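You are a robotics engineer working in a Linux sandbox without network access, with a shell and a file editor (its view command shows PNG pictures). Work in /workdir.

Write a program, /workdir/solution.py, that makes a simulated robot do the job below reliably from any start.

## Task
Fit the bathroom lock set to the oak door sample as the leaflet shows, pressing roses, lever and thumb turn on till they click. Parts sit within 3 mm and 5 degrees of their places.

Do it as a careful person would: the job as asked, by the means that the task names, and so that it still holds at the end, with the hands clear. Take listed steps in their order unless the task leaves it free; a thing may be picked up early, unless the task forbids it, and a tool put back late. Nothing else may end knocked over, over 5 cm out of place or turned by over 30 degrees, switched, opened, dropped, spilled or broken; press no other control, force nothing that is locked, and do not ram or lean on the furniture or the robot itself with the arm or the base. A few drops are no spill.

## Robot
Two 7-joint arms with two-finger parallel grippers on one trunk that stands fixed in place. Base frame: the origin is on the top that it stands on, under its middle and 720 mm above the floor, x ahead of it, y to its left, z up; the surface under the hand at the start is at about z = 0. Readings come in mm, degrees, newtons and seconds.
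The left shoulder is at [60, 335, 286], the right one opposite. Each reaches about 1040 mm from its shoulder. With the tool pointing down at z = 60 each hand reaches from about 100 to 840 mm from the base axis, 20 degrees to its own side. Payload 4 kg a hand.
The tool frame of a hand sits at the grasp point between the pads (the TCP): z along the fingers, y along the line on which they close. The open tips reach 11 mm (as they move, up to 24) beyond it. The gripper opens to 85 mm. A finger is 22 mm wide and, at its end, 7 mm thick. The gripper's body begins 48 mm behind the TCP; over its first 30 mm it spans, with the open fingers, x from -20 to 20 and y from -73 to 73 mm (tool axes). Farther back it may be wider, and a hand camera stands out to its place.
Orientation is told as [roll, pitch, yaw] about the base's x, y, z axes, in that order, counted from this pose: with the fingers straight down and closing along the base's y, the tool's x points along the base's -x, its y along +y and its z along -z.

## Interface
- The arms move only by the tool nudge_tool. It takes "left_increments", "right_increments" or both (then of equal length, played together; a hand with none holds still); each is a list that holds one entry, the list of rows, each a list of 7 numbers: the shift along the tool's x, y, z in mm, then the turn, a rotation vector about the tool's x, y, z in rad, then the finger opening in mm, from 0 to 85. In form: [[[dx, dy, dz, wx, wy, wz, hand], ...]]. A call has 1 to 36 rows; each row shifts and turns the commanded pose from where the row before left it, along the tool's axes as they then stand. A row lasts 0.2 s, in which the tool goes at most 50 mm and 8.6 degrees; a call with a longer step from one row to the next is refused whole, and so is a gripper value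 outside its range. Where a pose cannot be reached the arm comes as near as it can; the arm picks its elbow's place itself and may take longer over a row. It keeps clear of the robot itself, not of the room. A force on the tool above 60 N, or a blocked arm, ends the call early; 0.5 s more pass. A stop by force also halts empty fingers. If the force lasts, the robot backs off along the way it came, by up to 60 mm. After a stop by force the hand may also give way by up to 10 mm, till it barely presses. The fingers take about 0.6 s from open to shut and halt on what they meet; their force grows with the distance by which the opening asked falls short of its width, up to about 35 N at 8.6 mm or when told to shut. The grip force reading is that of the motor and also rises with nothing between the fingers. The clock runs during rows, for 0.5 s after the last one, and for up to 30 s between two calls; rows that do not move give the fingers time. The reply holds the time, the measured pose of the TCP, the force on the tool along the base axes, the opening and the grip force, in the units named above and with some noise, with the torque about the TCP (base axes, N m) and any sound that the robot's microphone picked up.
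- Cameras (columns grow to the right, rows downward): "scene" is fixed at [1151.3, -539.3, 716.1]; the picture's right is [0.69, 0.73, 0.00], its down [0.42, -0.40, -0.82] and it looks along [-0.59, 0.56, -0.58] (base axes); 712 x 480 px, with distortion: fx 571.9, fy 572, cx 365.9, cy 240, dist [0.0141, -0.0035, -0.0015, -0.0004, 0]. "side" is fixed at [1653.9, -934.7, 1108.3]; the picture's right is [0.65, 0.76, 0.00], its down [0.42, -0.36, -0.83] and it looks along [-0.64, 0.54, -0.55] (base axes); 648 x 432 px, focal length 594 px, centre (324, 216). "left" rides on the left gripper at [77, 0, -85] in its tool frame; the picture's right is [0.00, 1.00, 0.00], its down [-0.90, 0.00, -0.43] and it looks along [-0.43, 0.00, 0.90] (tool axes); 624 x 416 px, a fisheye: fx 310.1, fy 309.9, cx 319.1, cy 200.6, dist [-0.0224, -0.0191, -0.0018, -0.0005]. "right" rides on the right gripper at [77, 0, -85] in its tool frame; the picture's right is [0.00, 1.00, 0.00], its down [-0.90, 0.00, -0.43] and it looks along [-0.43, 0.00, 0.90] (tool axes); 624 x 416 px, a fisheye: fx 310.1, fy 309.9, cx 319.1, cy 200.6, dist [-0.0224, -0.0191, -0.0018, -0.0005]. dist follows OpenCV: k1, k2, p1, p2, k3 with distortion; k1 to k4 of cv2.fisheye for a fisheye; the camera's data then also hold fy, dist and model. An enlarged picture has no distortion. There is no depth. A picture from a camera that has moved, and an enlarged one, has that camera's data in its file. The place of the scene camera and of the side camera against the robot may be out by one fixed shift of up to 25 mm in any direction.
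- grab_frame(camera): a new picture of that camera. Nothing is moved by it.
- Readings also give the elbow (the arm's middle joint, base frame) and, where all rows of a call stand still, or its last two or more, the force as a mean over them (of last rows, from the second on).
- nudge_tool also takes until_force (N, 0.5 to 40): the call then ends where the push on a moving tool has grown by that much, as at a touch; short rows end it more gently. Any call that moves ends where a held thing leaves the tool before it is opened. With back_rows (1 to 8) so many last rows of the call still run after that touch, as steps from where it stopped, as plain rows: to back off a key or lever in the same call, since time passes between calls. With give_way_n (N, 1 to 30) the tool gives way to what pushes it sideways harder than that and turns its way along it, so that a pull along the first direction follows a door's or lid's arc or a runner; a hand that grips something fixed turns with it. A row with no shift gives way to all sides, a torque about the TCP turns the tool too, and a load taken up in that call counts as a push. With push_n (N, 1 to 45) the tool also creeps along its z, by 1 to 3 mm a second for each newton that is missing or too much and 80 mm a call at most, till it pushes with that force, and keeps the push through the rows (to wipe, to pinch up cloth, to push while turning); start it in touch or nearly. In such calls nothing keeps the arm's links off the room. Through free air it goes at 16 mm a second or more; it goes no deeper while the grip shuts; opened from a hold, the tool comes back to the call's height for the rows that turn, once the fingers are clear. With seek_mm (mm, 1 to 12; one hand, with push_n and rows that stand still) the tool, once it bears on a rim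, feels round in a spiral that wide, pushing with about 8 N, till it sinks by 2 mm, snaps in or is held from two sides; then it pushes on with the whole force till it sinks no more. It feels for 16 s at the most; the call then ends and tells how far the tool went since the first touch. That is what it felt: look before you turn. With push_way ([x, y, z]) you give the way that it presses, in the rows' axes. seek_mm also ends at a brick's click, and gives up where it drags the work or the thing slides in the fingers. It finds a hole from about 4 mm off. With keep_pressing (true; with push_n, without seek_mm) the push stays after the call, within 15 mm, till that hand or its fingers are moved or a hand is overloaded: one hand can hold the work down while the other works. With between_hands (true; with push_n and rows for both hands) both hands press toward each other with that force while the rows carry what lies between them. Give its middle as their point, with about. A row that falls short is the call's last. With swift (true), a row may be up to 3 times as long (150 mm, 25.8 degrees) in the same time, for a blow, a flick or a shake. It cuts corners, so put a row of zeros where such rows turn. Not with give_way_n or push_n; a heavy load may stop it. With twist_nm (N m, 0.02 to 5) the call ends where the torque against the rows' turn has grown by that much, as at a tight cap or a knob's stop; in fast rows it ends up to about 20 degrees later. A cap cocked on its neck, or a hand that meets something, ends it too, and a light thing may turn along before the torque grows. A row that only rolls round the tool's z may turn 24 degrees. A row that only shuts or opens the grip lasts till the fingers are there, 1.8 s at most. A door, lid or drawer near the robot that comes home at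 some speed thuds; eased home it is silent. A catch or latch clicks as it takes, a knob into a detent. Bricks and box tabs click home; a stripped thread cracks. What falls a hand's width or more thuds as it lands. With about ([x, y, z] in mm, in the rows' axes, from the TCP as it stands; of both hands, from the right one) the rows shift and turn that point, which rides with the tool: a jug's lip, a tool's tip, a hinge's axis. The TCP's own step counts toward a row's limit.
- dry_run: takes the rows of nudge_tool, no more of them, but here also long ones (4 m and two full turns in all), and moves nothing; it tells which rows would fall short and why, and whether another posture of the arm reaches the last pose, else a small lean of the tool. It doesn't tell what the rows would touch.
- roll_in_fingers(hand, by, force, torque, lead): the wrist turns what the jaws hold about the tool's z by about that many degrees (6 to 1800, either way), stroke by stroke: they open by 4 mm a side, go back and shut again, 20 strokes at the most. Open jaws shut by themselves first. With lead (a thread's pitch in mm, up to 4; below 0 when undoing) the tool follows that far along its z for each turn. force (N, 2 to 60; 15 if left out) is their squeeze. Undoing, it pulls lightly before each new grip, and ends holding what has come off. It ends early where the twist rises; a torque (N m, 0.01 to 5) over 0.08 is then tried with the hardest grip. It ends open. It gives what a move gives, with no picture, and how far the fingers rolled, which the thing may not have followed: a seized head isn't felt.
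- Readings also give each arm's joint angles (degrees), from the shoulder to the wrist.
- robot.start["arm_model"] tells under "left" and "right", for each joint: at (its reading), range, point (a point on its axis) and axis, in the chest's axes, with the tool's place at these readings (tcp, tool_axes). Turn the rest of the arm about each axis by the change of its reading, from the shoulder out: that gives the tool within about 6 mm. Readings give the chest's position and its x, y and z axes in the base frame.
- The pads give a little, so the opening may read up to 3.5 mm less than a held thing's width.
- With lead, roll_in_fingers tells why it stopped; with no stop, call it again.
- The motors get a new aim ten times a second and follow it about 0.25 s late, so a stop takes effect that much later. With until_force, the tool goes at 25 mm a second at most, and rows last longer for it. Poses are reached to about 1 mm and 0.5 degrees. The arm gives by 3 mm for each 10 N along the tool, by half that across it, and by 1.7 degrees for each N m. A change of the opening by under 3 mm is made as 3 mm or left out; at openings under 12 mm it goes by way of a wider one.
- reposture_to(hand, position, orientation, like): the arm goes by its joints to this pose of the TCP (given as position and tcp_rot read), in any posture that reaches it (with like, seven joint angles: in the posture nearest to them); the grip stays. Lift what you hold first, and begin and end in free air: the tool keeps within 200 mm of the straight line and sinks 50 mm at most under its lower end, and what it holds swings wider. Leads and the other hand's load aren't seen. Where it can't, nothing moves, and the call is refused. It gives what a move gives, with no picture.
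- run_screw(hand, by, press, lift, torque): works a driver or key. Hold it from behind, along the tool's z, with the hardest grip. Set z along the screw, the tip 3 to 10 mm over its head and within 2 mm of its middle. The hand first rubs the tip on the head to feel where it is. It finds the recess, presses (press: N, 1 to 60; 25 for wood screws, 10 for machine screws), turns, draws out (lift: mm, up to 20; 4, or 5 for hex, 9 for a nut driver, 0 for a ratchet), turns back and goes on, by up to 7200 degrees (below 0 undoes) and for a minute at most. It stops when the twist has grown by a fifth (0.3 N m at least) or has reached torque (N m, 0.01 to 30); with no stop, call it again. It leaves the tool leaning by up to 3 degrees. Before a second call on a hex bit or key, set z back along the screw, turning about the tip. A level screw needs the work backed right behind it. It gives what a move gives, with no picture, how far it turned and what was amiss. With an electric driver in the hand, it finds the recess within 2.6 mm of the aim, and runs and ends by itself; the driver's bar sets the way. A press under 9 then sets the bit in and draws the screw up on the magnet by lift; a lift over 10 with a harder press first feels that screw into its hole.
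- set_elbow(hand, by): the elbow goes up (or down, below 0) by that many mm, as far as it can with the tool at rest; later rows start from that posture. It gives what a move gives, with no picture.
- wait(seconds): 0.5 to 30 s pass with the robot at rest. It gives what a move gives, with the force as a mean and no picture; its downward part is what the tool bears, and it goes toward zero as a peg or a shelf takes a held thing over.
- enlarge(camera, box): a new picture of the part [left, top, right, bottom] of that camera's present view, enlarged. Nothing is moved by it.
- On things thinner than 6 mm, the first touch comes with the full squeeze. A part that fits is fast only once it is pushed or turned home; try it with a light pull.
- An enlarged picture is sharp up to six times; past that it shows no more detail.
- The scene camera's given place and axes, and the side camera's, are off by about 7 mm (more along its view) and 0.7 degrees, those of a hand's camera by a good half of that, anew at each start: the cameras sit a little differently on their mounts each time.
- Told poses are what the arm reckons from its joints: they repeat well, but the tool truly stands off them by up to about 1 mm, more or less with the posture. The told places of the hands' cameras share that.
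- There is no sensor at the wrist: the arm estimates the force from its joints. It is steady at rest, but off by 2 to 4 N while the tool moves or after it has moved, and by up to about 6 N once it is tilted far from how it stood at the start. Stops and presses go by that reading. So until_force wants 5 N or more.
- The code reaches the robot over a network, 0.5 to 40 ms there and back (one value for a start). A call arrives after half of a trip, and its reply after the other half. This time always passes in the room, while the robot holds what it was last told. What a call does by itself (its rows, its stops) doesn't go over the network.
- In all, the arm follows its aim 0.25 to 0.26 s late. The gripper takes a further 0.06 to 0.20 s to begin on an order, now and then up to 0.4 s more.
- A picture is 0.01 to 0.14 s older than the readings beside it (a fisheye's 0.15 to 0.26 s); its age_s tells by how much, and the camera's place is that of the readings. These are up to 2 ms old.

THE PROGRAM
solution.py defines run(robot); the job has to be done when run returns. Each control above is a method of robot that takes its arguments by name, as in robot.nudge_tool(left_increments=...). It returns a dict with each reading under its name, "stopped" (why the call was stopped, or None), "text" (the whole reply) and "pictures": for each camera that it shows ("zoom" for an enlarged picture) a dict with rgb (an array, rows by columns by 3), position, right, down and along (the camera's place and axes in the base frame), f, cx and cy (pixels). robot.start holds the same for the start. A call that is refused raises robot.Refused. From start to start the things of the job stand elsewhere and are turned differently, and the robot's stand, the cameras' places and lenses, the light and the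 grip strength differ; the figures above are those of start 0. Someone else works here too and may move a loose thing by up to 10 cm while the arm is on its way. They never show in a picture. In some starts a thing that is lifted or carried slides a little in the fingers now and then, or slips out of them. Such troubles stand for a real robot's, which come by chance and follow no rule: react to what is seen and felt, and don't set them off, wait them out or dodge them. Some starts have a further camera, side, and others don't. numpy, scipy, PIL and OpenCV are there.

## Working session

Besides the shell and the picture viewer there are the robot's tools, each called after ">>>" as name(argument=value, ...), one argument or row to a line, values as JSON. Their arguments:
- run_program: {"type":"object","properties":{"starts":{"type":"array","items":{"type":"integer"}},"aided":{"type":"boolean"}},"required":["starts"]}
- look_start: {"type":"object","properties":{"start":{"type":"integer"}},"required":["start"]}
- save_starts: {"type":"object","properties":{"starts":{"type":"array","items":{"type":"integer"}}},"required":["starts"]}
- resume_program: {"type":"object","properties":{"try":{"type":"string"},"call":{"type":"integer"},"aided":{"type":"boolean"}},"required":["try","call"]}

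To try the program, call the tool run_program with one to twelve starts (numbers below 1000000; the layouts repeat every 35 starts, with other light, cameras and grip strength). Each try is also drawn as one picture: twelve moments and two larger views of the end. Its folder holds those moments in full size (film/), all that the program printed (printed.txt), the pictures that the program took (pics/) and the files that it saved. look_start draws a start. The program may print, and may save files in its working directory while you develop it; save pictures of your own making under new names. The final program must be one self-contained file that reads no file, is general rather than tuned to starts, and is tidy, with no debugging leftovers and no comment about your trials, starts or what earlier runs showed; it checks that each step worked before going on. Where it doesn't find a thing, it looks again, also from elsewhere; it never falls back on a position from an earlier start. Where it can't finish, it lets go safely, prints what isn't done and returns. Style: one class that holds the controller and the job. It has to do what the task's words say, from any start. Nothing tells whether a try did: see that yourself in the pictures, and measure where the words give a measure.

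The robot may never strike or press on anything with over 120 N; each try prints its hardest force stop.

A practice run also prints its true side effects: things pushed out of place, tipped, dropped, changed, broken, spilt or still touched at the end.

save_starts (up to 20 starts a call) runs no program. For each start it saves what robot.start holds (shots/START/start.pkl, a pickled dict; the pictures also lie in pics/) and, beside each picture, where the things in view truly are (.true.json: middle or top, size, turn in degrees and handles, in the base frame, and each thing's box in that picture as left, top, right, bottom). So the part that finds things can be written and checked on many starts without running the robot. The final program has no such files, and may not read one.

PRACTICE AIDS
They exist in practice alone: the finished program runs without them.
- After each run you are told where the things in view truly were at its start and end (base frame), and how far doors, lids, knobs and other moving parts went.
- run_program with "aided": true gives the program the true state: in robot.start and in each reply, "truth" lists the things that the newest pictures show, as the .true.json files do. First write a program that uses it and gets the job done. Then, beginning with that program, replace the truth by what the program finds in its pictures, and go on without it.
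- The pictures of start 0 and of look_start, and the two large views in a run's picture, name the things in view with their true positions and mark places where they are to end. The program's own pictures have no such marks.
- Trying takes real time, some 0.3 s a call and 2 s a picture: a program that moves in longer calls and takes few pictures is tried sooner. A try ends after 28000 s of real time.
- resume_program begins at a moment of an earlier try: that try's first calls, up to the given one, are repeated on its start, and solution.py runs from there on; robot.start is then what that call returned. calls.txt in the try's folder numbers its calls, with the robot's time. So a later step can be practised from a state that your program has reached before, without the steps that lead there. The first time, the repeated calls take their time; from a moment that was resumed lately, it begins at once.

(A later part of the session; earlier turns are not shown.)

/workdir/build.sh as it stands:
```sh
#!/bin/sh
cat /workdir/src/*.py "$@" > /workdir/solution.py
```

```bash
cd /workdir && ./build.sh && grep -v 'slide_in\|REFUSED\|check_load' runs/049_start84/log.txt | cut -c1-200; cat dev/t58_1.txt | cut -c1-210
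```

```text
 495 c161  survey  v31-37 thin sp[-325.   -0.   42.] first r[ 26. -76.   8.] second [ -5. 157.   9.] lever[273.  82.  27.] thumb t[246. -86.  11.] thick s[-143.   49.    4.] ERR ? ? ? ? ? ?
 532 c167  locate thick spindle v38-39 sc0.77  
 532 c167  plan_pick thick spindle  None
 568 c175  drag thick spindle  
 575 c181  locate thick spindle v40-41 sc0.77  
 575 c181  plan_pick thick spindle  left cost 1.2 lean 0 w8 open 26 fits False
 593 c189   grip left thick spindle  gap 8.2
 595 c190  pick thick spindle v42-42 m0.53
 618 c201   grip right thick spindle  gap 8.2
 621 c203  hand_over left v43-44 
 660 c220   align right thick spindle v45-48 
 666 c223  insert right v45-48 
 680 c229   feel left  7N short [ 0.2  6.3 -0.7] F [ 0.4 -1.8 -1.3]
 682 c230   feel left  10N short [ 0.2 10.4 -0.8] F [-0.3 -2.1 -0.7]
 684 c231   feel left  18N short [ 0.3 14.4 -0.8] F [-0.7 -3.  -0.9]
 686 c233  push latch  left -0.6
 693 c237   feel left  7N short [-0.3  0.3 -6.6] F [1.  0.1 0.3]
 695 c238   feel left  12N short [ -0.9   0.7 -11.5] F [ 1.  -1.1  0.4]
 697 c240  push thick spindle  left -0.5
 697 c240 fit_part thick spindle v31-48 
latch [-97. 173.  11.] z [ 0.  -0.1 -1. ] y [-0.5  0.9 -0.1] PICK c1.2
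thin spindle [-249.  -38.    3.] z [-1.   0.1  0. ] y [0. 0. 1.] r o84 way [  6. -50.   0.] z[-0.  0. -1.] c3.8 (2+5s) | PICK c2.0
thick spindle [174. 121.   4.] z [ 1.  -0.3  0. ] y [0.3 1.  0. ] PICK c3.8
thumb turn [-303.  -43.   16.] z [0. 0. 1.] y [0.9 0.5 0. ] PICK c1.4
latch [-277.  -73.   11.] z [ 0.   0.1 -1. ] y [-0.1 -1.  -0.1] PICK c1.9
thumb turn [192. -69.  11.] z [ 0.9 -0.1 -0.5] y [0.2 1.  0. ] PICK c3.4
thick spindle [-369.  -31.    4.] z [-0.9  0.4  0. ] y [0.4 0.9 0. ] PICK c5.3
thin spindle [-359.  -30.    3.] z [ 0.2 -1.   0. ] y [1.  0.2 0. ] PICK c7.4
lever [-289.  113.   12.] z [-0.3 -0.1  1. ] y [-1.   0.2 -0.3] PICK c0.7
thumb turn [-137.   46.   16.] z [0. 0. 1.] y [0.4 0.9 0. ] PICK c6.3
bolt [-323.  138.   16.] z [-0.9 -0.4  0. ] y [-0.4  0.9 -0.2] PICK c3.5
thumb turn [-171.  -50.   11.] z [ 0.9  0.  -0.5] y [-0.  1.  0.] PICK c2.3
thin spindle [ 36. 139.   3.] z [-1.   0.2  0. ] y [ 0.  0. -1.] l o0 way [60. -0.  0.] z[-0.  -0.2 -1. ] c8.1 (2+4s) | STUCK
bolt [192. 136.  16.] z [-0.5  0.9  0. ] y [ 0.8  0.5 -0.2] PICK c1.7
thin spindle [-34. 143.   3.] z [-1.   0.2  0. ] y [0. 0. 1.] l o0 way [-60.  -0.  -0.] z[-0.3 -0.2 -0.9] c8.1 (2+4s) | l o54 way [-6. 50. -0.] z[ 0. -0. -1.] c3.8 (2+4s) | PICK c1.9
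latch [120. -27.  11.] z [0.  0.1 1. ] y [ 0.5  0.9 -0.1] PICK c3.3
thumb turn [187. 127.  11.] z [ 0.9 -0.2 -0.5] y [0.2 1.  0. ] PICK c9.7
thin spindle [-25. -10.   3.] z [-0.9 -0.4  0. ] y [-0.4  0.9  0. ] l o38 way [ -4. -50.   0.] z[ 0.   0.3 -1. ] c5.2 (2+3s) | PICK c1.7
bolt [ 23. 153.  10.] z [ 0.1 -0.   1. ] y [ 0.9 -0.3 -0.1] PICK c11.9
thick spindle [-213.  -57.    4.] z [-0.8  0.6  0. ] y [0. 0. 1.] PICK c1.6
first rose [101. 159.   8.] z [0. 0. 1.] y [ 0.4 -0.9  0. ] PICK c1.2
latch [-88. -21.  11.] z [-0.1 -0.  -1. ] y [ 0.9  0.5 -0.1] PICK c4.3
bolt [ 90. 161.  10.] z [0.1 0.  1. ] y [ 1.   0.2 -0.1] PICK c3.6
thin spindle [116. -34.   3.] z [-1.   0.2  0. ] y [0.2 1.  0. ] PICK c1.8
thin spindle [ 21. 138.   3.] z [1. 0. 0.] y [-0.  1.  0.] l o0 way [100.  -0.   0.] z[-0.  -0.2 -1. ] c8.4 (2+4s) | STUCK
thin spindle [-149.  -11.    3.] z [-0.1 -1.   0. ] y [ 0.  0. -1.] PICK c5.0
latch [113. -60.  11.] z [-0.  -0.1  1. ] y [-0.4 -0.9 -0.1] PICK c1.9
thick spindle [105. 159.   4.] z [0.8 0.5 0. ] y [ 0.5 -0.8  0. ] PICK c4.2
thumb turn [-77. -15.  11.] z [ 0.9 -0.  -0.5] y [0. 1. 0.] r o54 way [  3. -50.   0.] z[-0.   0.3 -1. ] c2.6 (3+6s) | PICK c2.6
lever [-263.  137.   12.] z [-0.2 -0.1  1. ] y [-0.8 -0.5 -0.3] PICK c0.6
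latch [ 57. -22.  11.] z [0.1 0.  1. ] y [ 0.8  0.5 -0.1] PICK c13.1
latch [-56. 155.  11.] z [ 0.1 -0.   1. ] y [ 0.9 -0.4 -0.1] l o70 way [-3. 50. -0.] z[ 0. -0. -1.] c2.7 (4+5s) | PICK c0.4
thumb turn [-139.  -34.   11.] z [ 0.7  0.6 -0.5] y [ 0.7 -0.8  0. ] PICK c3.1
thumb turn [-53. -19.  16.] z [0. 0. 1.] y [-0.6 -0.8  0. ] PICK c3.2
first rose [-368.  -39.    8.] z [0. 0. 1.] y [ 1.  -0.1  0. ] PICK c2.0
thick spindle [-154.  -37.    4.] z [0.8 0.6 0. ] y [-0.6  0.8  0. ] PICK c2.1
first rose [-268.  -42.    9.] z [ 0.1 -0.3  0.9] y [-0.2  0.9  0.3] PICK c1.0
bolt [137. -37.  10.] z [ 0.  -0.1 -1. ] y [-0.3  0.9 -0.1] PICK c6.7
thumb turn [ 23. 153.  11.] z [-0.3 -0.8 -0.5] y [ 0.9 -0.3  0. ] PICK c3.1
thick spindle [-93. 145.   4.] z [ 1.  -0.2  0. ] y [0.2 1.  0. ] l o84 way [-7. 49. -0.] z[ 0.  -0.1 -1. ] c4.8 (2+5s) | PICK c1.5
thin spindle [197. 141.   3.] z [-0.1  1.   0. ] y [-1.  -0.1  0. ] PICK c1.9
thin spindle [-152.   97.    3.] z [ 0.5 -0.9  0. ] y [-0.9 -0.5  0. ] PICK c2.5
thumb turn [  2. 154.  11.] z [-0.5 -0.7 -0.5] y [-0.8  0.6  0. ] PICK c4.1
thin spindle [138.  36.   3.] z [-0.2 -1.   0. ] y [0. 0. 1.] l o0 way [   2. -150.    0.] z[ 0. -0. -1.] c4.8 (2+3s) | PICK c1.8
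thin spindle [-316.  -65.    3.] z [-0.5  0.9  0. ] y [0. 0. 1.] PICK c1.8
lever [143. 140.  11.] z [-0.2  1.  -0.1] y [-1.  -0.2  0. ] PICK c4.9
bolt [-321.  -52.   16.] z [0.3 0.9 0. ] y [-0.9  0.3 -0.2] PICK c6.7
thin spindle [-318.  115.    3.] z [ 0.9 -0.4  0. ] y [0. 0. 1.] PICK c2.7
thick spindle [-41. -13.   4.] z [ 0.9 -0.4  0. ] y [-0.4 -0.9  0. ] r o54 way [  0. -50.   0.] z[-0.   0.3 -0.9] c3.9 (2+4s) | PICK c1.3
bolt [ 34. -35.  16.] z [-0.8 -0.6  0. ] y [-0.6  0.8 -0.2] PICK c1.0
thin spindle [-333.  103.    3.] z [1.  0.1 0. ] y [ 0.1 -1.   0. ] r o0 way [-100.   -5.   -0.] z[-0.2 -0.  -1. ] c4.6 (2+5s) | PICK c1.9
thumb turn [-217.  110.   11.] z [ 0.   0.9 -0.5] y [ 1. -0.  0.] PICK c1.1
latch [-38. -34.  11.] z [0. 0. 1.] y [ 0.6  0.8 -0.1] PICK c2.5
first rose [-44. -23.   9.] z [-0.3  0.2  0.9] y [-0.8  0.5 -0.3] PICK c2.5
bolt [-359.  117.   10.] z [-0.  -0.1 -1. ] y [ 0.5  0.9 -0.1] PICK c1.7
thumb turn [-61. -15.  11.] z [-0.6 -0.6 -0.5] y [-0.7  0.7  0. ] l o54 way [ -1. -50.   0.] z[ 0.   0.1 -1. ] c3.1 (3+5s) | PICK c0.8
latch [-37. -20.  11.] z [0.1 0.  1. ] y [ 0.9  0.4 -0.1] l o70 way [ -8. -49.   0.] z[ 0.   0.1 -1. ] c2.8 (4+5s) | PICK c0.4
lever [-27. -16.  12.] z [ 0.3 -0.1  1. ] y [ 0.9  0.2 -0.3] PICK c12.0
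thumb turn [-336.  -44.   11.] z [ 0.4 -0.8 -0.5] y [0.9 0.4 0. ] PICK c2.7
lever [ 68. 144.  12.] z [ 0.3 -0.   1. ] y [ 1.  -0.1 -0.3] PICK c8.3
thin spindle [-74. -24.   3.] z [0.5 0.9 0. ] y [-0.9  0.5  0. ] PICK c2.4
thumb turn [117.  -4.  16.] z [0. 0. 1.] y [-0.8  0.5  0. ] PICK c4.0
latch [105. 173.  11.] z [-0.1  0.   1. ] y [-0.9  0.4 -0.1] PICK c2.8
lever [-114.  -31.   11.] z [ 0.1 -1.  -0.1] y [-1.  -0.1  0. ] PICK c0.6
lever [ 40. -50.  12.] z [-0.1  0.3  1. ] y [-0.7  0.6 -0.3] PICK c0.5
thumb turn [ 80. 150.  11.] z [ 0.5  0.7 -0.5] y [ 0.8 -0.6  0. ] l o38 way [-20.  46.  -0.] z[ 0.1 -0.2 -1. ] c5.1 (3+6s) | PICK c0.8
first rose [ 67. 159.   9.] z [-0.3 -0.2  0.9] y [-0.8 -0.5 -0.3] PICK c2.3
thick spindle [-287.  117.    4.] z [0.9 0.4 0. ] y [ 0.  0. -1.] PICK c2.1
first rose [-62. -20.   9.] z [-0.2  0.3  0.9] y [-0.6  0.7 -0.3] PICK c3.7
thin spindle [-151.  146.    3.] z [ 1.  -0.3  0. ] y [ 0.  0. -1.] PICK c1.5
first rose [-271.  106.    8.] z [0. 0. 1.] y [-0.3  0.9  0. ] PICK c0.5
thin spindle [148.  39.   3.] z [-0.1 -1.   0. ] y [ 1.  -0.1  0. ] l o0 way [   1. -150.    0.] z[ 0. -0. -1.] c6.3 (1+4s) | PICK c2.2
thumb turn [148. -60.  16.] z [0. 0. 1.] y [-0. -1.  0.] PICK c0.5
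latch [-255.  140.   11.] z [-0.   0.1 -1. ] y [ 0.5 -0.9 -0.1] PICK c1.4
first rose [-318.  -43.    9.] z [-0.1 -0.3  0.9] y [0.3 0.9 0.3] PICK c1.3
lever [-361.  -74.   11.] z [ 0.9  0.4 -0.1] y [ 0.4 -0.9  0. ] PICK c1.5
first rose [-362.  -53.    8.] z [0. 0. 1.] y [ 1. -0.  0.] PICK c2.0
first rose [-159.  126.    9.] z [-0.2 -0.3  0.9] y [-0.4 -0.8 -0.3] PICK c2.8
thin spindle [-282.  -64.    3.] z [-0.6  0.8  0. ] y [0. 0. 1.] PICK c2.1
lever [ 18. -58.  11.] z [-0.8  0.6 -0.1] y [0.6 0.8 0. ] PICK c1.7
thumb turn [ 36. -13.  16.] z [0. 0. 1.] y [-0.8 -0.6  0. ] PICK c7.7
thin spindle [ 98. 166.   3.] z [ 0.4 -0.9  0. ] y [ 0.  0. -1.] PICK c8.6
bolt [-235.  136.   10.] z [0.1 0.  1. ] y [ 0.9  0.5 -0.1] PICK c1.3
thin spindle [-168.  -55.    3.] z [-0.9  0.5  0. ] y [0.5 0.9 0. ] PICK c2.2
thin spindle [148. 122.   3.] z [0.6 0.8 0. ] y [ 0.  0. -1.] PICK c2.7
thin spindle [-146.  106.    3.] z [-0.4  0.9  0. ] y [-0.9 -0.4  0. ] PICK c4.1
first rose [-119.  -21.    8.] z [ 0.  0. -1.] y [-1.  0.  0.] PICK c3.2
thin spindle [-18.   1.   3.] z [-1.  -0.1  0. ] y [ 0.1 -1.   0. ] STUCK
thumb turn [134. 149.  11.] z [-0.4  0.8 -0.5] y [-0.9 -0.4  0. ] STUCK
first rose [-121.  159.    8.] z [ 0.  0. -1.] y [-1.   0.3  0. ] PICK c1.8
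bolt [ 96. -33.  10.] z [ 0.  0. -1.] y [-0.7 -0.7 -0.1] PICK c2.4
thumb turn [ 76. 152.  11.] z [-0.9 -0.  -0.5] y [-0.  1.  0.] l o38 way [-12.  48.  -0.] z[ 0. -0. -1.] c3.7 (3+6s) | PICK c3.9
latch [-118.  -31.   11.] z [-0.  -0.1  1. ] y [-0.5 -0.9 -0.1] PICK c2.1
thumb turn [-103.  -10.   11.] z [ 0.9 -0.  -0.5] y [-0.1 -1.   0. ] l o54 way [-16. -48.   0.] z[ 0.  0. -1.] c2.3 (3+5s) | PICK c2.0
first rose [ 44. 159.   9.] z [-0.3  0.   0.9] y [ 0.9 -0.   0.3] PICK c3.4
latch [-92. 164.  11.] z [-0.1 -0.  -1. ] y [ 1.   0.  -0.1] PICK c7.1
thin spindle [142. 148.   3.] z [-0.9 -0.3  0. ] y [ 0.3 -0.9  0. ] STUCK
latch [-93. -20.  11.] z [ 0.1 -0.   1. ] y [ 1.  -0.  -0.1] r o84 way [  9. -49.   0.] z[-0.1  0.7 -0.7] c5.8 (4+4s) | PICK c0.4
thumb turn [-221.  115.   11.] z [ 0.9  0.1 -0.5] y [ 0.1 -1.   0. ] PICK c2.7
lever [-359.   78.   12.] z [0.3 0.1 1. ] y [ 0.6  0.7 -0.3] PICK c1.2
bolt [200. 149.  16.] z [ 1.  -0.2  0. ] y [ 0.2  1.  -0.2] PICK c1.3
first rose [-268.  -58.    9.] z [ 0.3 -0.1  0.9] y [ 0.9 -0.2 -0.3] PICK c0.5
thin spindle [192. 144.   3.] z [ 0.3 -0.9  0. ] y [ 0.  0. -1.] PICK c2.8
thin spindle [-178.  -49.    3.] z [-0.9 -0.5  0. ] y [0. 0. 1.] PICK c2.2
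thumb turn [-241.  116.   11.] z [-0.2  0.8 -0.5] y [1.  0.3 0. ] PICK c1.2
latch [134. 151.  11.] z [-0.   0.1 -1. ] y [ 0.2 -1.  -0.1] l o38 way [-47.  17.  -0.] z[ 0.5 -0.2 -0.8] c11.4 (5+4s) | PICK c5.5
first rose [-66. -19.   8.] z [0. 0. 1.] y [0.4 0.9 0. ] PICK c1.9
latch [ 79. -23.  11.] z [-0. -0. -1.] y [ 0.8  0.6 -0.1] PICK c12.5
bolt [-156.  106.   16.] z [0.9 0.5 0. ] y [-0.5  0.9 -0.2] PICK c3.0
first rose [104. -25.   9.] z [ 0.1 -0.3  0.9] y [ 0.2 -0.9 -0.3] PICK c0.4
lever [ 23. 183.  11.] z [-0.6 -0.8 -0.1] y [-0.8  0.6  0. ] PICK c1.9
thin spindle [-100.  -15.    3.] z [0.8 0.6 0. ] y [0. 0. 1.] PICK c2.7
latch [ 82. -38.  11.] z [-0.1  0.  -1. ] y [ 1.  -0.2 -0.1] PICK c2.2
thumb turn [158. -67.  11.] z [ 0.7 -0.5 -0.5] y [0.6 0.8 0. ] PICK c4.1
thumb turn [135.   0.  16.] z [0. 0. 1.] y [0.6 0.8 0. ] PICK c0.8
thumb turn [77. -5. 16.] z [0. 0. 1.] y [ 1. -0.  0.] r o0 way [-100.  -10.    0.] z[-0.   0.4 -0.9] c7.3 (3+5s) | PICK c2.5
bolt [-50. 168.  16.] z [0.8 0.6 0. ] y [-0.6  0.8 -0.2] PICK c1.8
thin spindle [116. 140.   3.] z [-0.9  0.4  0. ] y [0. 0. 1.] PICK c5.4
first rose [-188.  -60.    9.] z [-0.1  0.3  0.9] y [-0.3  0.9 -0.3] PICK c0.9
thick spindle [-115.  -33.    4.] z [-1.   0.2  0. ] y [0. 0. 1.] PICK c1.6
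latch [-162.  136.   11.] z [0.  0.1 1. ] y [ 0.4  0.9 -0.1] PICK c1.7
first rose [-235.  -51.    8.] z [0. 0. 1.] y [0.8 0.6 0. ] PICK c0.4
thin spindle [-75. 138.   3.] z [1.  0.1 0. ] y [0. 0. 1.] l o0 way [-60.  -1.  -0.] z[-0.1 -0.2 -1. ] c7.8 (2+4s) | PICK c2.0
thin spindle [-65. -15.   3.] z [-0.8  0.6  0. ] y [-0.6 -0.8  0. ] l o38 way [ 10. -49.   0.] z[-0.  0. -1.] c4.0 (2+4s) | PICK c2.1
first rose [129. -44.   8.] z [ 0.  0. -1.] y [-0.7  0.7  0. ] PICK c2.8
thick spindle [-146.   65.    4.] z [0. 1. 0.] y [0. 0. 1.] r o0 way [ -3. 150.  -0.] z[ 0. -0. -1.] c4.3 (2+5s) | PICK c2.2
lever [-226.  159.   12.] z [-0.1  0.2  1. ] y [-0.4  0.9 -0.3] PICK c1.5
thumb turn [-30. -13.  11.] z [ 0.8 -0.4 -0.5] y [0.5 0.9 0. ] r o54 way [ -5. -50.   0.] z[ 0.   0.3 -1. ] c3.1 (3+6s) | PICK c1.5
thick spindle [-242.  -40.    4.] z [ 1.  -0.1  0. ] y [0.1 1.  0. ] r o0 way [150. -11.   0.] z[ 0. -0. -1.] c5.0 (2+6s) | PICK c1.8
thick spindle [-80. 169.   4.] z [-0.6 -0.8  0. ] y [ 0.8 -0.6  0. ] PICK c1.5
thick spindle [-193.  134.    4.] z [-0.5 -0.9  0. ] y [0. 0. 1.] PICK c2.3
first rose [-309.  107.    9.] z [-0.1  0.3  0.9] y [ 0.3 -0.9  0.3] PICK c2.0
first rose [ 20. 160.   9.] z [ 0.1 -0.3  0.9] y [ 0.2 -0.9 -0.3] PICK c2.7
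thin spindle [150.  90.   3.] z [-0.1 -1.   0. ] y [0. 0. 1.] PICK c5.5
thick spindle [-262.  -65.    4.] z [ 0.7 -0.7  0. ] y [ 0.  0. -1.] PICK c1.8
bolt [-368.  -49.   16.] z [ 1.  -0.1  0. ] y [ 0.1  1.  -0.2] PICK c5.1
thumb turn [-263.  -52.   11.] z [-0.4  0.8 -0.5] y [0.9 0.5 0. ] PICK c2.8
first rose [-300.  125.    8.] z [0. 0. 1.] y [0.9 0.5 0. ] PICK c0.7
thin spindle [-83. 136.   3.] z [-1. -0.  0.] y [0. 0. 1.] STUCK
first rose [-355.  106.    8.] z [0. 0. 1.] y [-0.9  0.3  0. ] PICK c0.5
latch [-330.  -46.   11.] z [-0.1  0.  -1. ] y [ 1.  -0.  -0.1] PICK c5.4
thick spindle [-314.  135.    4.] z [-0.3 -0.9  0. ] y [ 0.9 -0.3  0. ] PICK c2.2
lever [145. -46.  12.] z [ 0.2 -0.2  1. ] y [ 0.6 -0.7 -0.3] PICK c1.5
bolt [-373.  -30.   16.] z [-0.5 -0.9  0. ] y [-0.9  0.5 -0.2] PICK c8.2
lever [-115.  162.   12.] z [ 0.3 -0.1  1. ] y [ 0.9 -0.3 -0.3] PICK c1.5
thick spindle [-157.  -69.    4.] z [-0.4  0.9  0. ] y [ 0.  0. -1.] PICK c1.2
bolt [-343.  140.   10.] z [-0.  -0.1 -1. ] y [ 0.5  0.8 -0.1] PICK c1.4
thick spindle [-155.  136.    4.] z [0.1 1.  0. ] y [0. 0. 1.] PICK c1.7
first rose [ 58. -23.   9.] z [0.3 0.1 0.9] y [ 0.9  0.3 -0.3] r o70 way [  5. -50.   0.] z[-0.   0.1 -1. ] c2.2 (4+6s) | PICK c0.8
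thumb turn [-180.  110.   11.] z [ 0.7  0.5 -0.5] y [ 0.6 -0.8  0. ] PICK c2.9
thin spindle [-125.  -26.    3.] z [-0.4 -0.9  0. ] y [0. 0. 1.] PICK c2.0
thick spindle [-64. -28.   4.] z [ 0.5 -0.9  0. ] y [0. 0. 1.] PICK c1.8
first rose [-202.  124.    8.] z [ 0.  0. -1.] y [-0.7  0.7  0. ] PICK c3.4
thick spindle [-197.  -63.    4.] z [-0.7 -0.7  0. ] y [0. 0. 1.] PICK c1.7
thin spindle [-275.  -68.    3.] z [ 0. -1.  0.] y [0. 0. 1.] PICK c2.6
thumb turn [-89. 147.  11.] z [ 0.1 -0.9 -0.5] y [-1.  -0.1  0. ] PICK c2.9
thick spindle [ 92. -32.   4.] z [ 0.3 -0.9  0. ] y [-0.9 -0.3  0. ] PICK c1.8
thumb turn [24. -8. 11.] z [ 0.2  0.9 -0.5] y [ 1.  -0.2  0. ] PICK c3.6
lever [-311.  -54.   12.] z [0.3 0.1 1. ] y [ 0.9  0.2 -0.3] PICK c0.6
thick spindle [-80. -35.   4.] z [-0.2 -1.   0. ] y [-1.   0.2  0. ] PICK c1.5
thick spindle [-155.  -39.    4.] z [ 1. -0.  0.] y [ 0.  0. -1.] PICK c1.7
latch [-279.  132.   11.] z [-0. -0.  1.] y [-0.8 -0.7 -0.1] PICK c2.1
thick spindle [-64.  -0.   4.] z [ 1.  -0.1  0. ] y [0.1 1.  0. ] STUCK
thick spindle [-364.   33.    4.] z [-0.1 -1.   0. ] y [0. 0. 1.] r o0 way [  -2. -150.    0.] z[-0.4  0.  -0.9] c5.9 (2+5s) | PICK c1.9
thick spindle [-142.  -35.    4.] z [ 0.1 -1.   0. ] y [1.  0.1 0. ] PICK c1.9
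bolt [111. -24.  16.] z [ 0.7 -0.8  0. ] y [-0.7 -0.7 -0.2] PICK c2.9
< truncated lines 188-214 >
... [0. 0. 1.] y [-0. -1.  0.] PICK c0.7
bolt [-153.  -34.   16.] z [-0.8  0.6  0. ] y [-0.6 -0.8 -0.2] PICK c2.5
latch [-150.  134.   11.] z [ 0.  -0.1  1. ] y [ 0.3 -1.  -0.1] PICK c0.6
bolt [-107.  -17.   16.] z [-0.1  1.   0. ] y [ 1.   0.1 -0.2] PICK c7.7
latch [-340.  -68.   11.] z [-0.  -0.1  1. ] y [-0.3 -1.  -0.1] PICK c2.9
thick spindle [-364.  133.    4.] z [-0.6  0.8  0. ] y [ 0.  0. -1.] PICK c2.7
thin spindle [-157.  -58.    3.] z [0.3 1.  0. ] y [ 1.  -0.3  0. ] PICK c2.0
thick spindle [-365.   84.    4.] z [0.4 0.9 0. ] y [0. 0. 1.] PICK c4.5
lever [174. 141.  11.] z [-0.2  1.  -0.1] y [-1.  -0.2  0. ] PICK c8.5
first rose [-299.  104.    9.] z [0.1 0.3 0.9] y [ 0.2  0.9 -0.3] PICK c2.2
thin spindle [-32. 166.   3.] z [-0.6  0.8  0. ] y [0.8 0.6 0. ] PICK c2.0
first rose [184. 132.   8.] z [ 0.  0. -1.] y [ 0. -1.  0.] PICK c1.7
thin spindle [57. -3.  3.] z [-1.   0.3  0. ] y [ 0.  0. -1.] r o0 way [-60.  -1.  -0.] z[ 0.2  0.7 -0.6] c11.9 (2+3s) | r o54 way [  2. -50.   0.] z[-0.   0.8 -0.6] c7.9 (2+3s) | PICK c2.7
thumb turn [ 78. -11.  11.] z [ 0.9  0.1 -0.5] y [ 0.1 -1.   0. ] l o54 way [ -1. -50.   0.] z[ 0.   0.3 -1. ] c3.2 (3+5s) | PICK c2.8
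bolt [ 98. -22.  16.] z [0.4 0.9 0. ] y [-0.9  0.4 -0.2] PICK c2.4
thumb turn [-367.  -26.   16.] z [0. 0. 1.] y [0.2 1.  0. ] PICK c2.2
bolt [-18. -43.  10.] z [-0.  -0.1  1. ] y [-0.3 -1.  -0.1] PICK c2.4
first rose [-366.  116.    8.] z [0. 0. 1.] y [-0.1 -1.   0. ] PICK c0.5
thumb turn [-289.  112.   11.] z [-0.7  0.5 -0.5] y [0.5 0.9 0. ] PICK c2.5
thumb turn [-316.  -45.   16.] z [0. 0. 1.] y [0. 1. 0.] PICK c0.9
thick spindle [ 21. -34.   4.] z [-0.3 -0.9  0. ] y [ 0.9 -0.3  0. ] PICK c1.5
thin spindle [-32. -12.   3.] z [ 0.9 -0.5  0. ] y [-0.5 -0.9  0. ] r o54 way [ -0. -50.   0.] z[ 0.   0.1 -1. ] c3.7 (2+4s) | PICK c1.4
bolt [-298.  -74.   16.] z [-1.  -0.1  0. ] y [ 0.1 -1.  -0.2] PICK c2.3
thumb turn [-22. 153.  11.] z [ 0.9 -0.  -0.5] y [-0.1 -1.   0. ] l o54 way [14. 48. -0.] z[-0.  -0.1 -1. ] c2.6 (3+6s) | PICK c2.6
bolt [-355.  -41.   16.] z [-0.4 -0.9  0. ] y [-0.9  0.4 -0.2] PICK c3.3
first rose [-131.  -41.    8.] z [0. 0. 1.] y [ 0.8 -0.6  0. ] PICK c0.3
latch [-113.  177.   11.] z [0.  0.1 1. ] y [ 0.   1.  -0.1] PICK c1.0
thumb turn [131. 145.  16.] z [0. 0. 1.] y [ 0.1 -1.   0. ] PICK c3.6
thin spindle [-115.  168.    3.] z [0.2 1.  0. ] y [ 1.  -0.2  0. ] PICK c2.2
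latch [128. -33.  11.] z [ 0.  -0.1 -1. ] y [-0.3  1.  -0.1] PICK c4.1
thick spindle [-360.  -42.    4.] z [ 0.3 -1.   0. ] y [ 0.  0. -1.] PICK c4.3
bolt [-137.  131.   10.] z [-0.  -0.1  1. ] y [-0.6 -0.8 -0.1] PICK c8.1
thumb turn [-144.  108.   11.] z [-0.5  0.7 -0.5] y [0.8 0.6 0. ] r o0 way [-2. 60. -0.] z[ 0. -0. -1.] c4.3 (3+5s) | PICK c1.1
thin spindle [-315.  108.    3.] z [1.  0.2 0. ] y [-0.2  1.   0. ] PICK c5.8
first rose [-298.  122.    8.] z [0. 0. 1.] y [-0.8 -0.6  0. ] PICK c0.6
first rose [-165.  -41.    8.] z [0. 0. 1.] y [-0.6  0.8  0. ] PICK c0.3
first rose [-23. -19.   8.] z [ 0.  0. -1.] y [-1.  -0.1  0. ] PICK c5.9
thumb turn [196. -69.  11.] z [-0.3 -0.8 -0.5] y [ 0.9 -0.4  0. ] PICK c2.6
latch [-171.  138.   11.] z [-0.  -0.1 -1. ] y [ 0.   1.  -0.1] PICK c1.9
thin spindle [ 65. 148.   3.] z [-0.9  0.3  0. ] y [-0.3 -0.9  0. ] l o70 way [-0. 50. -0.] z[ 0.  -0.1 -1. ] c3.1 (2+4s) | PICK c2.2
lever [-278.  137.   12.] z [-0.3 -0.   1. ] y [-0.8 -0.5 -0.3] PICK c0.7
thumb turn [ 79. -13.  16.] z [0. 0. 1.] y [-0.8  0.5  0. ] PICK c9.8
latch [-358.  129.   11.] z [ 0.   0.1 -1. ] y [-0.3 -1.  -0.1] PICK c2.8
bolt [-361.  135.   16.] z [-1. -0.  0.] y [ 0.  -1.  -0.2] PICK c3.2
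thick spindle [-303.  132.    4.] z [ 0.6 -0.8  0. ] y [-0.8 -0.6  0. ] PICK c1.8
latch [-139.  133.   11.] z [0. 0. 1.] y [ 0.7  0.7 -0.1] PICK c6.0
lever [-354.    8.   12.] z [0.1 0.3 1. ] y [-0.3  0.9 -0.3] PICK c4.4
lever [-224.  139.   12.] z [ 0.1 -0.3  1. ] y [ 0.8 -0.5 -0.3] PICK c1.2
first rose [129. 158.   8.] z [ 0.  0. -1.] y [-1.  -0.1  0. ] PICK c2.8
thumb turn [-113.  150.   16.] z [0. 0. 1.] y [0.1 1.  0. ] PICK c2.7
first rose [-308.  125.    9.] z [-0.3 -0.   0.9] y [-0.9 -0.1 -0.3] PICK c0.8
thin spindle [-255.  105.    3.] z [-1.  -0.1  0. ] y [-0.1  1.   0. ] r o84 way [-2. 50. -0.] z[ 0. -0. -1.] c2.7 (2+4s) | PICK c2.1
first rose [ 74. 160.   8.] z [ 0.  0. -1.] y [0.1 1.  0. ] PICK c3.3
first rose [-246.  125.    8.] z [ 0.  0. -1.] y [0.8 0.5 0. ] PICK c2.3
thumb turn [-215.  -42.   16.] z [0. 0. 1.] y [-1. -0.  0.] PICK c0.3
lever [-150.  -50.   12.] z [0.  0.3 1. ] y [ 0.1  1.  -0.3] PICK c0.7
thick spindle [ 67. 162.   4.] z [-0.8  0.6  0. ] y [0. 0. 1.] PICK c2.7
thick spindle [-120.  159.    4.] z [ 0.8 -0.6  0. ] y [ 0.  0. -1.] PICK c1.6
lever [-75. -16.  11.] z [-0.1 -1.  -0.1] y [-1.   0.1  0. ] PICK c4.9
thin spindle [161. 117.   3.] z [0.7 0.8 0. ] y [ 0.8 -0.7  0. ] PICK c5.8
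first rose [ 14. 157.   9.] z [-0.3  0.2  0.9] y [-0.7  0.6 -0.3] PICK c2.7
first rose [-220.  -60.    8.] z [ 0.  0. -1.] y [-0.4  0.9  0. ] PICK c2.0
first rose [-251.  -53.    8.] z [0. 0. 1.] y [-0.5  0.8  0. ] PICK c0.4
thin spindle [-325.  -58.    3.] z [0.7 0.7 0. ] y [ 0.7 -0.7  0. ] PICK c2.2
thin spindle [ 99. -29.   3.] z [-0.4 -0.9  0. ] y [0. 0. 1.] PICK c2.2
thumb turn [-149.  -51.   11.] z [ 0.6  0.7 -0.5] y [ 0.8 -0.7  0. ] PICK c2.8
first rose [-127.  155.    9.] z [-0.1  0.3  0.9] y [-0.2  0.9 -0.3] PICK c1.8
thumb turn [164. -65.  16.] z [0. 0. 1.] y [ 0.5 -0.9  0. ] PICK c0.3
thin spindle [-361.  -65.    3.] z [-0.5 -0.9  0. ] y [ 0.9 -0.5  0. ] PICK c4.7
thumb turn [-120.   -5.   16.] z [0. 0. 1.] y [-0.9  0.5  0. ] PICK c2.1
thin spindle [-120.   -6.    3.] z [ 0.8 -0.6  0. ] y [0. 0. 1.] r o0 way [  -1. -100.    0.] z[ 0. -0. -1.] c5.6 (2+3s) | PICK c1.6
thin spindle [-161.  -62.    3.] z [-0.4 -0.9  0. ] y [-0.9  0.4  0. ] PICK c2.3
thumb turn [-146.  103.   16.] z [0. 0. 1.] y [-0.6  0.8  0. ] PICK c3.2
first rose [-82. 161.   9.] z [-0.1 -0.3  0.9] y [-0.3 -0.9 -0.3] PICK c2.4
thick spindle [-77. -34.   4.] z [-0.  1.  0.] y [-1. -0.  0.] PICK c1.5
thin spindle [130. 120.   3.] z [-0. -1.  0.] y [ 0.  0. -1.] STUCK
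thin spindle [-52. 148.   3.] z [ 0.9 -0.4  0. ] y [0. 0. 1.] l o54 way [-1. 50. -0.] z[ 0. -0. -1.] c3.9 (2+4s) | PICK c1.5
first rose [-275.  -44.    8.] z [0. 0. 1.] y [0.6 0.8 0. ] PICK c0.5
thin spindle [-279.  119.    3.] z [ 0.9 -0.5  0. ] y [0.5 0.9 0. ] PICK c1.8
first rose [-230.  -55.    9.] z [-0.3  0.   0.9] y [-0.9  0.1 -0.3] PICK c1.4
thumb turn [-140.  -36.   11.] z [-0.1 -0.9 -0.5] y [-1.   0.1  0. ] PICK c2.3
thick spindle [121. -38.   4.] z [ 0.8 -0.6  0. ] y [ 0.  0. -1.] PICK c1.6
thin spindle [-53. -25.   3.] z [ 0.6 -0.8  0. ] y [ 0.  0. -1.] PICK c2.4
thumb turn [ 18. 151.  16.] z [0. 0. 1.] y [-0.4  0.9  0. ] PICK c4.0
first rose [-147.  -26.    8.] z [0. 0. 1.] y [-0.7  0.7  0. ] PICK c0.3
latch [ 96. -43.  11.] z [-0.1  0.  -1. ] y [ 0.8 -0.6 -0.1] PICK c0.8
thin spindle [-367.   -0.    3.] z [ 0.3 -1.   0. ] y [1.  0.3 0. ] PICK c5.6
first rose [-189.  -43.    8.] z [0. 0. 1.] y [0.2 1.  0. ] PICK c0.4
thin spindle [139.   7.   3.] z [-0.4 -0.9  0. ] y [-0.9  0.4  0. ] PICK c6.6
thick spindle [126. 146.   4.] z [-0.2  1.   0. ] y [-1.  -0.2  0. ] STUCK
bolt [-52. -23.  10.] z [ 0.1 -0.   1. ] y [ 1.  -0.  -0.1] PICK c5.1
bolt [139. -23.  10.] z [-0.  -0.1 -1. ] y [ 0.   1.  -0.1] PICK c5.4
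bolt [-186.  107.   10.] z [ 0.1  0.  -1. ] y [-1.  -0.  -0.1] PICK c5.5
first rose [-352.  116.    8.] z [0. 0. 1.] y [0.6 0.8 0. ] PICK c1.1
latch [ 45. 154.  11.] z [ 0.1 -0.   1. ] y [ 0.9 -0.4 -0.1] l o84 way [-1. 50. -0.] z[ 0. -0. -1.] c2.5 (4+5s) | PICK c2.5
thin spindle [-364.  -25.    3.] z [-0.1 -1.   0. ] y [ 1.  -0.1  0. ] r o0 way [   3. -150.    0.] z[-0.4 -0.1 -0.9] c5.9 (2+4s) | PICK c2.9
latch [-136.  -43.   11.] z [-0.1  0.   1. ] y [-1.   0.  -0.1] PICK c1.6
thumb turn [-49. 145.  16.] z [0. 0. 1.] y [-1.   0.3  0. ] l o0 way [-150.   -3.   -0.] z[-0.2 -0.  -1. ] c6.1 (2+5s) | PICK c1.1
thick spindle [-13. -17.   4.] z [ 0.9 -0.5  0. ] y [ 0.  0. -1.] PICK c8.6
thin spindle [-283.  109.    3.] z [-1.  -0.2  0. ] y [-0.2  1.   0. ] PICK c4.3
thumb turn [-192.  -50.   11.] z [-0.8 -0.2 -0.5] y [-0.3  1.   0. ] PICK c2.5
bolt [ 69. -41.  16.] z [ 0.9 -0.4  0. ] y [ 0.4  0.9 -0.2] PICK c0.7
latch [-153.  -68.   11.] z [ 0.   0.1 -1. ] y [-0.  -1.  -0.1] PICK c1.5
first rose [-191.  125.    9.] z [-0.3 -0.   0.9] y [-0.9 -0.1 -0.3] PICK c0.7
thin spindle [137. 154.   3.] z [-0.2 -1.   0. ] y [-1.   0.2  0. ] PICK c3.8
thick spindle [-163.  121.    4.] z [-0.9 -0.4  0. ] y [ 0.4 -0.9  0. ] PICK c1.7
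thin spindle [-336.  -67.    3.] z [ 0.5 -0.9  0. ] y [ 0.  0. -1.] PICK c2.0
thumb turn [-199.  -44.   16.] z [0. 0. 1.] y [1.  0.3 0. ] PICK c0.3
latch [ 95. -28.  11.] z [-0.1 -0.   1. ] y [-1.  -0.3 -0.1] r o54 way [ -9. -49.   0.] z[ 0.  0. -1.] c4.8 (4+5s) | PICK c1.4
bolt [-314.  -74.   10.] z [-0.  -0.1  1. ] y [-0.5 -0.9 -0.1] PICK c1.9
bolt [-163.  138.   10.] z [-0. -0. -1.] y [ 0.7  0.7 -0.1] PICK c4.0
thumb turn [-301.  -45.   16.] z [0. 0. 1.] y [0.4 0.9 0. ] PICK c0.8
thumb turn [-220.  -47.   11.] z [ 0.5 -0.7 -0.5] y [-0.8 -0.6  0. ] PICK c2.8
thick spindle [-121.  -16.    4.] z [ 0.4 -0.9  0. ] y [0.9 0.4 0. ] PICK c1.2
thin spindle [148. 161.   3.] z [0.7 0.7 0. ] y [0. 0. 1.] PICK c1.8
bolt [-330.  -55.   16.] z [-0.4 -0.9  0. ] y [ 0.9 -0.4 -0.2] PICK c2.0
first rose [139. 158.   8.] z [0. 0. 1.] y [-1.  -0.2  0. ] PICK c1.0
thumb turn [-193.  -53.   11.] z [ 0.8  0.3 -0.5] y [ 0.4 -0.9  0. ] PICK c2.4
thumb turn [-97. 148.  11.] z [ 0.5  0.7 -0.5] y [-0.8  0.6  0. ] r o54 way [ 2. 50. -0.] z[-0.  -0.1 -1. ] c2.9 (3+6s) | PICK c1.4
first rose [-326.  123.    8.] z [ 0.  0. -1.] y [-0.9 -0.4  0. ] PICK c1.9
thick spindle [128.  -8.   4.] z [-0.1 -1.   0. ] y [ 1.  -0.1  0. ] PICK c3.0
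thumb turn [114.  -4.  16.] z [0. 0. 1.] y [-1.  -0.2  0. ] PICK c3.5
thumb turn [-151.  -45.   16.] z [0. 0. 1.] y [0. 1. 0.] PICK c0.7
thumb turn [-268.  -52.   11.] z [ 0.6  0.6 -0.5] y [ 0.7 -0.7  0. ] PICK c2.9
thumb turn [-290.  -42.   16.] z [0. 0. 1.] y [-1.   0.2  0. ] PICK c0.4
bolt [188. 124.  10.] z [-0.1  0.  -1. ] y [ 1.  -0.1 -0.1] PICK c5.7
first rose [-286.  -42.    9.] z [ 0.1 -0.3  0.9] y [-0.3  0.9  0.3] PICK c1.0
lever [122. 167.  11.] z [-0.5 -0.8 -0.1] y [-0.8  0.5  0. ] PICK c3.9
lever [-130.  -45.   12.] z [ 0.1 -0.3  1. ] y [ 0.2 -0.9 -0.3] PICK c3.6
bolt [-300.  128.   16.] z [-0.8 -0.7  0. ] y [ 0.6 -0.7 -0.2] PICK c2.0
latch [169. 150.  11.] z [-0.   0.1 -1. ] y [ 0.1 -1.  -0.1] PICK c1.3
thick spindle [-127.  -21.    4.] z [-0.8 -0.6  0. ] y [-0.6  0.8  0. ] PICK c1.6
first rose [ 97. 161.   8.] z [0. 0. 1.] y [-0.4 -0.9  0. ] PICK c0.8
thick spindle [-218.  -54.    4.] z [0.9 0.5 0. ] y [ 0.  0. -1.] PICK c1.4
lever [146. -50.  12.] z [ 0.2 -0.2  1. ] y [ 0.4 -0.9 -0.3] PICK c2.0
thin spindle [136.  98.   3.] z [ 0.1 -1.   0. ] y [0. 0. 1.] l o0 way [ 1. 60. -0.] z[ 0.   0.1 -1. ] c7.1 (2+4s) | STUCK
thick spindle [-142.  -21.    4.] z [-0.3 -1.   0. ] y [ 0.  0. -1.] PICK c2.5
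bolt [128. -55.  10.] z [ 0.   0.1 -1. ] y [-0.1 -1.  -0.1] PICK c1.2
thick spindle [-97. -12.   4.] z [-0.9  0.4  0. ] y [0.4 0.9 0. ] r o70 way [  1. -50.   0.] z[-0.   0.2 -1. ] c3.6 (2+5s) | PICK c1.3
thick spindle [ 37. -31.   4.] z [-0.3 -0.9  0. ] y [-0.9  0.3  0. ] PICK c1.7
thin spindle [149.  48.   3.] z [-0.  1.  0.] y [ 0.  0. -1.] l o0 way [  -1. -150.    0.] z[ 0. -0. -1.] c6.5 (2+4s) | PICK c1.6
thick spindle [-224.  132.    4.] z [ 0.6 -0.8  0. ] y [-0.8 -0.6  0. ] PICK c1.7
thumb turn [-250.  -44.   16.] z [0. 0. 1.] y [0.2 1.  0. ] PICK c0.7
thin spindle [-37. -30.   3.] z [-0.3  1.   0. ] y [0. 0. 1.] PICK c2.4
thumb turn [140. -60.  11.] z [ 0.9  0.1 -0.5] y [-0.2  1.   0. ] PICK c1.5
thin spindle [ 48. -27.   3.] z [ 0.2 -1.   0. ] y [0. 0. 1.] PICK c1.8
thin spindle [ 36. -26.   3.] z [-0.5  0.8  0. ] y [ 0.  0. -1.] PICK c2.3
first rose [-362.  -58.    9.] z [-0.3  0.1  0.9] y [ 0.9 -0.3  0.3] PICK c3.1
thick spindle [137. 104.   4.] z [0.2 1.  0. ] y [0. 0. 1.] PICK c6.0
first rose [-33. 158.   8.] z [ 0.  0. -1.] y [-0.2 -1.   0. ] PICK c3.3
bolt [ 56. -34.  16.] z [-0.7  0.7  0. ] y [-0.7 -0.7 -0.2] PICK c2.4
bolt [-255.  -70.   16.] z [ 0.8 -0.6  0. ] y [-0.6 -0.8 -0.2] PICK c2.3
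thin spindle [-118.  -14.    3.] z [-0.9 -0.4  0. ] y [ 0.  0. -1.] PICK c2.8
first rose [-365.   70.    9.] z [-0.3 -0.   0.9] y [0.9 0.  0.3] PICK c1.4
thick spindle [-144.  132.    4.] z [0.1 1.  0. ] y [0. 0. 1.] PICK c1.5
thick spindle [-80. -23.   4.] z [-0.7 -0.7  0. ] y [ 0.7 -0.7  0. ] PICK c1.8
thick spindle [195. -61.   4.] z [1.  0.1 0. ] y [ 0.1 -1.   0. ] l o54 way [-17. -47.   0.] z[ 0.   0.1 -1. ] c3.8 (2+5s) | PICK c1.4
latch [ 43. -22.  11.] z [ 0.1 -0.  -1. ] y [-0.9  0.5 -0.1] r o70 way [  5. -50.   0.] z[-0.   0.1 -1. ] c2.4 (4+5s) | PICK c1.2
first rose [-128.  -30.    8.] z [0. 0. 1.] y [-0.1 -1.   0. ] PICK c0.4
thumb turn [158. 131.  11.] z [ 0.8 -0.3 -0.5] y [-0.3 -1.   0. ] PICK c7.5
latch [181. 148.  11.] z [ 0.  -0.1 -1. ] y [-0.4  0.9 -0.1] PICK c5.1
lever [-169.  -16.   12.] z [-0.  -0.3  1. ] y [-0.6 -0.8 -0.3] PICK c2.5
latch [-359.  -68.   11.] z [ 0.   0.1 -1. ] y [-0.4 -0.9 -0.1] PICK c4.9
thick spindle [-127.  163.    4.] z [ 0.7 -0.7  0. ] y [-0.7 -0.7  0. ] PICK c1.2
first rose [ 33. 157.   8.] z [0. 0. 1.] y [ 0.8 -0.6  0. ] PICK c1.5
thin spindle [119. -12.   3.] z [ 0.9 -0.4  0. ] y [-0.4 -0.9  0. ] PICK c2.6
lever [-293.  159.   11.] z [-1.   0.  -0.1] y [0. 1. 0.] PICK c2.4
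first rose [ -5. -19.   8.] z [ 0.  0. -1.] y [ 0.4 -0.9  0. ] PICK c5.1
thin spindle [-120.  -30.    3.] z [ 0.8 -0.5  0. ] y [0.5 0.8 0. ] PICK c5.9
thick spindle [123. 138.   4.] z [ 1.  -0.2  0. ] y [-0.2 -1.   0. ] PICK c11.0
thick spindle [-272.  -65.    4.] z [ 0.7 -0.7  0. ] y [ 0.  0. -1.] PICK c1.7
bolt [-145.   -1.   16.] z [-1.   0.1  0. ] y [-0.1 -1.  -0.2] PICK c2.8
bolt [202. 131.  16.] z [-0.4 -0.9  0. ] y [ 0.9 -0.4 -0.2] PICK c3.3
first rose [-368.   89.    9.] z [-0.3  0.2  0.9] y [-0.7  0.6 -0.3] PICK c2.1
thin spindle [-192.  -63.    3.] z [0.6 0.8 0. ] y [ 0.8 -0.6  0. ] PICK c2.0
first rose [ 32. 161.   8.] z [ 0.  0. -1.] y [-0.7  0.7  0. ] PICK c1.8
thick spindle [-90. -33.   4.] z [-0.3  0.9  0. ] y [ 0.  0. -1.] PICK c1.7
thick spindle [-118.  -20.    4.] z [0.9 0.4 0. ] y [0. 0. 1.] PICK c1.5
first rose [-304.  124.    9.] z [-0.3  0.1  0.9] y [-0.9  0.2 -0.3] PICK c2.0
first rose [-150.  143.    9.] z [0.3 0.  0.9] y [-0.9 -0.1  0.3] PICK c0.6
thin spindle [-161.  137.    3.] z [ 0.8 -0.6  0. ] y [ 0.  0. -1.] PICK c1.8
lever [-173.  -61.   12.] z [ 0.3 -0.1  1. ] y [ 0.9 -0.3 -0.3] PICK c0.6
thin spindle [ 88. 157.   3.] z [ 0.8 -0.6  0. ] y [0. 0. 1.] PICK c7.0
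thick spindle [166. 146.   4.] z [ 0.2 -1.   0. ] y [1.  0.2 0. ] PICK c2.5
thumb turn [-303.  -49.   11.] z [-0.3 -0.8 -0.5] y [ 0.9 -0.4  0. ] PICK c1.6
bolt [181. 129.  16.] z [0.2 1.  0. ] y [-1.   0.2 -0.2] PICK c6.5
thumb turn [-259.  120.   11.] z [ 0.4 -0.8 -0.5] y [0.9 0.5 0. ] PICK c2.6
```

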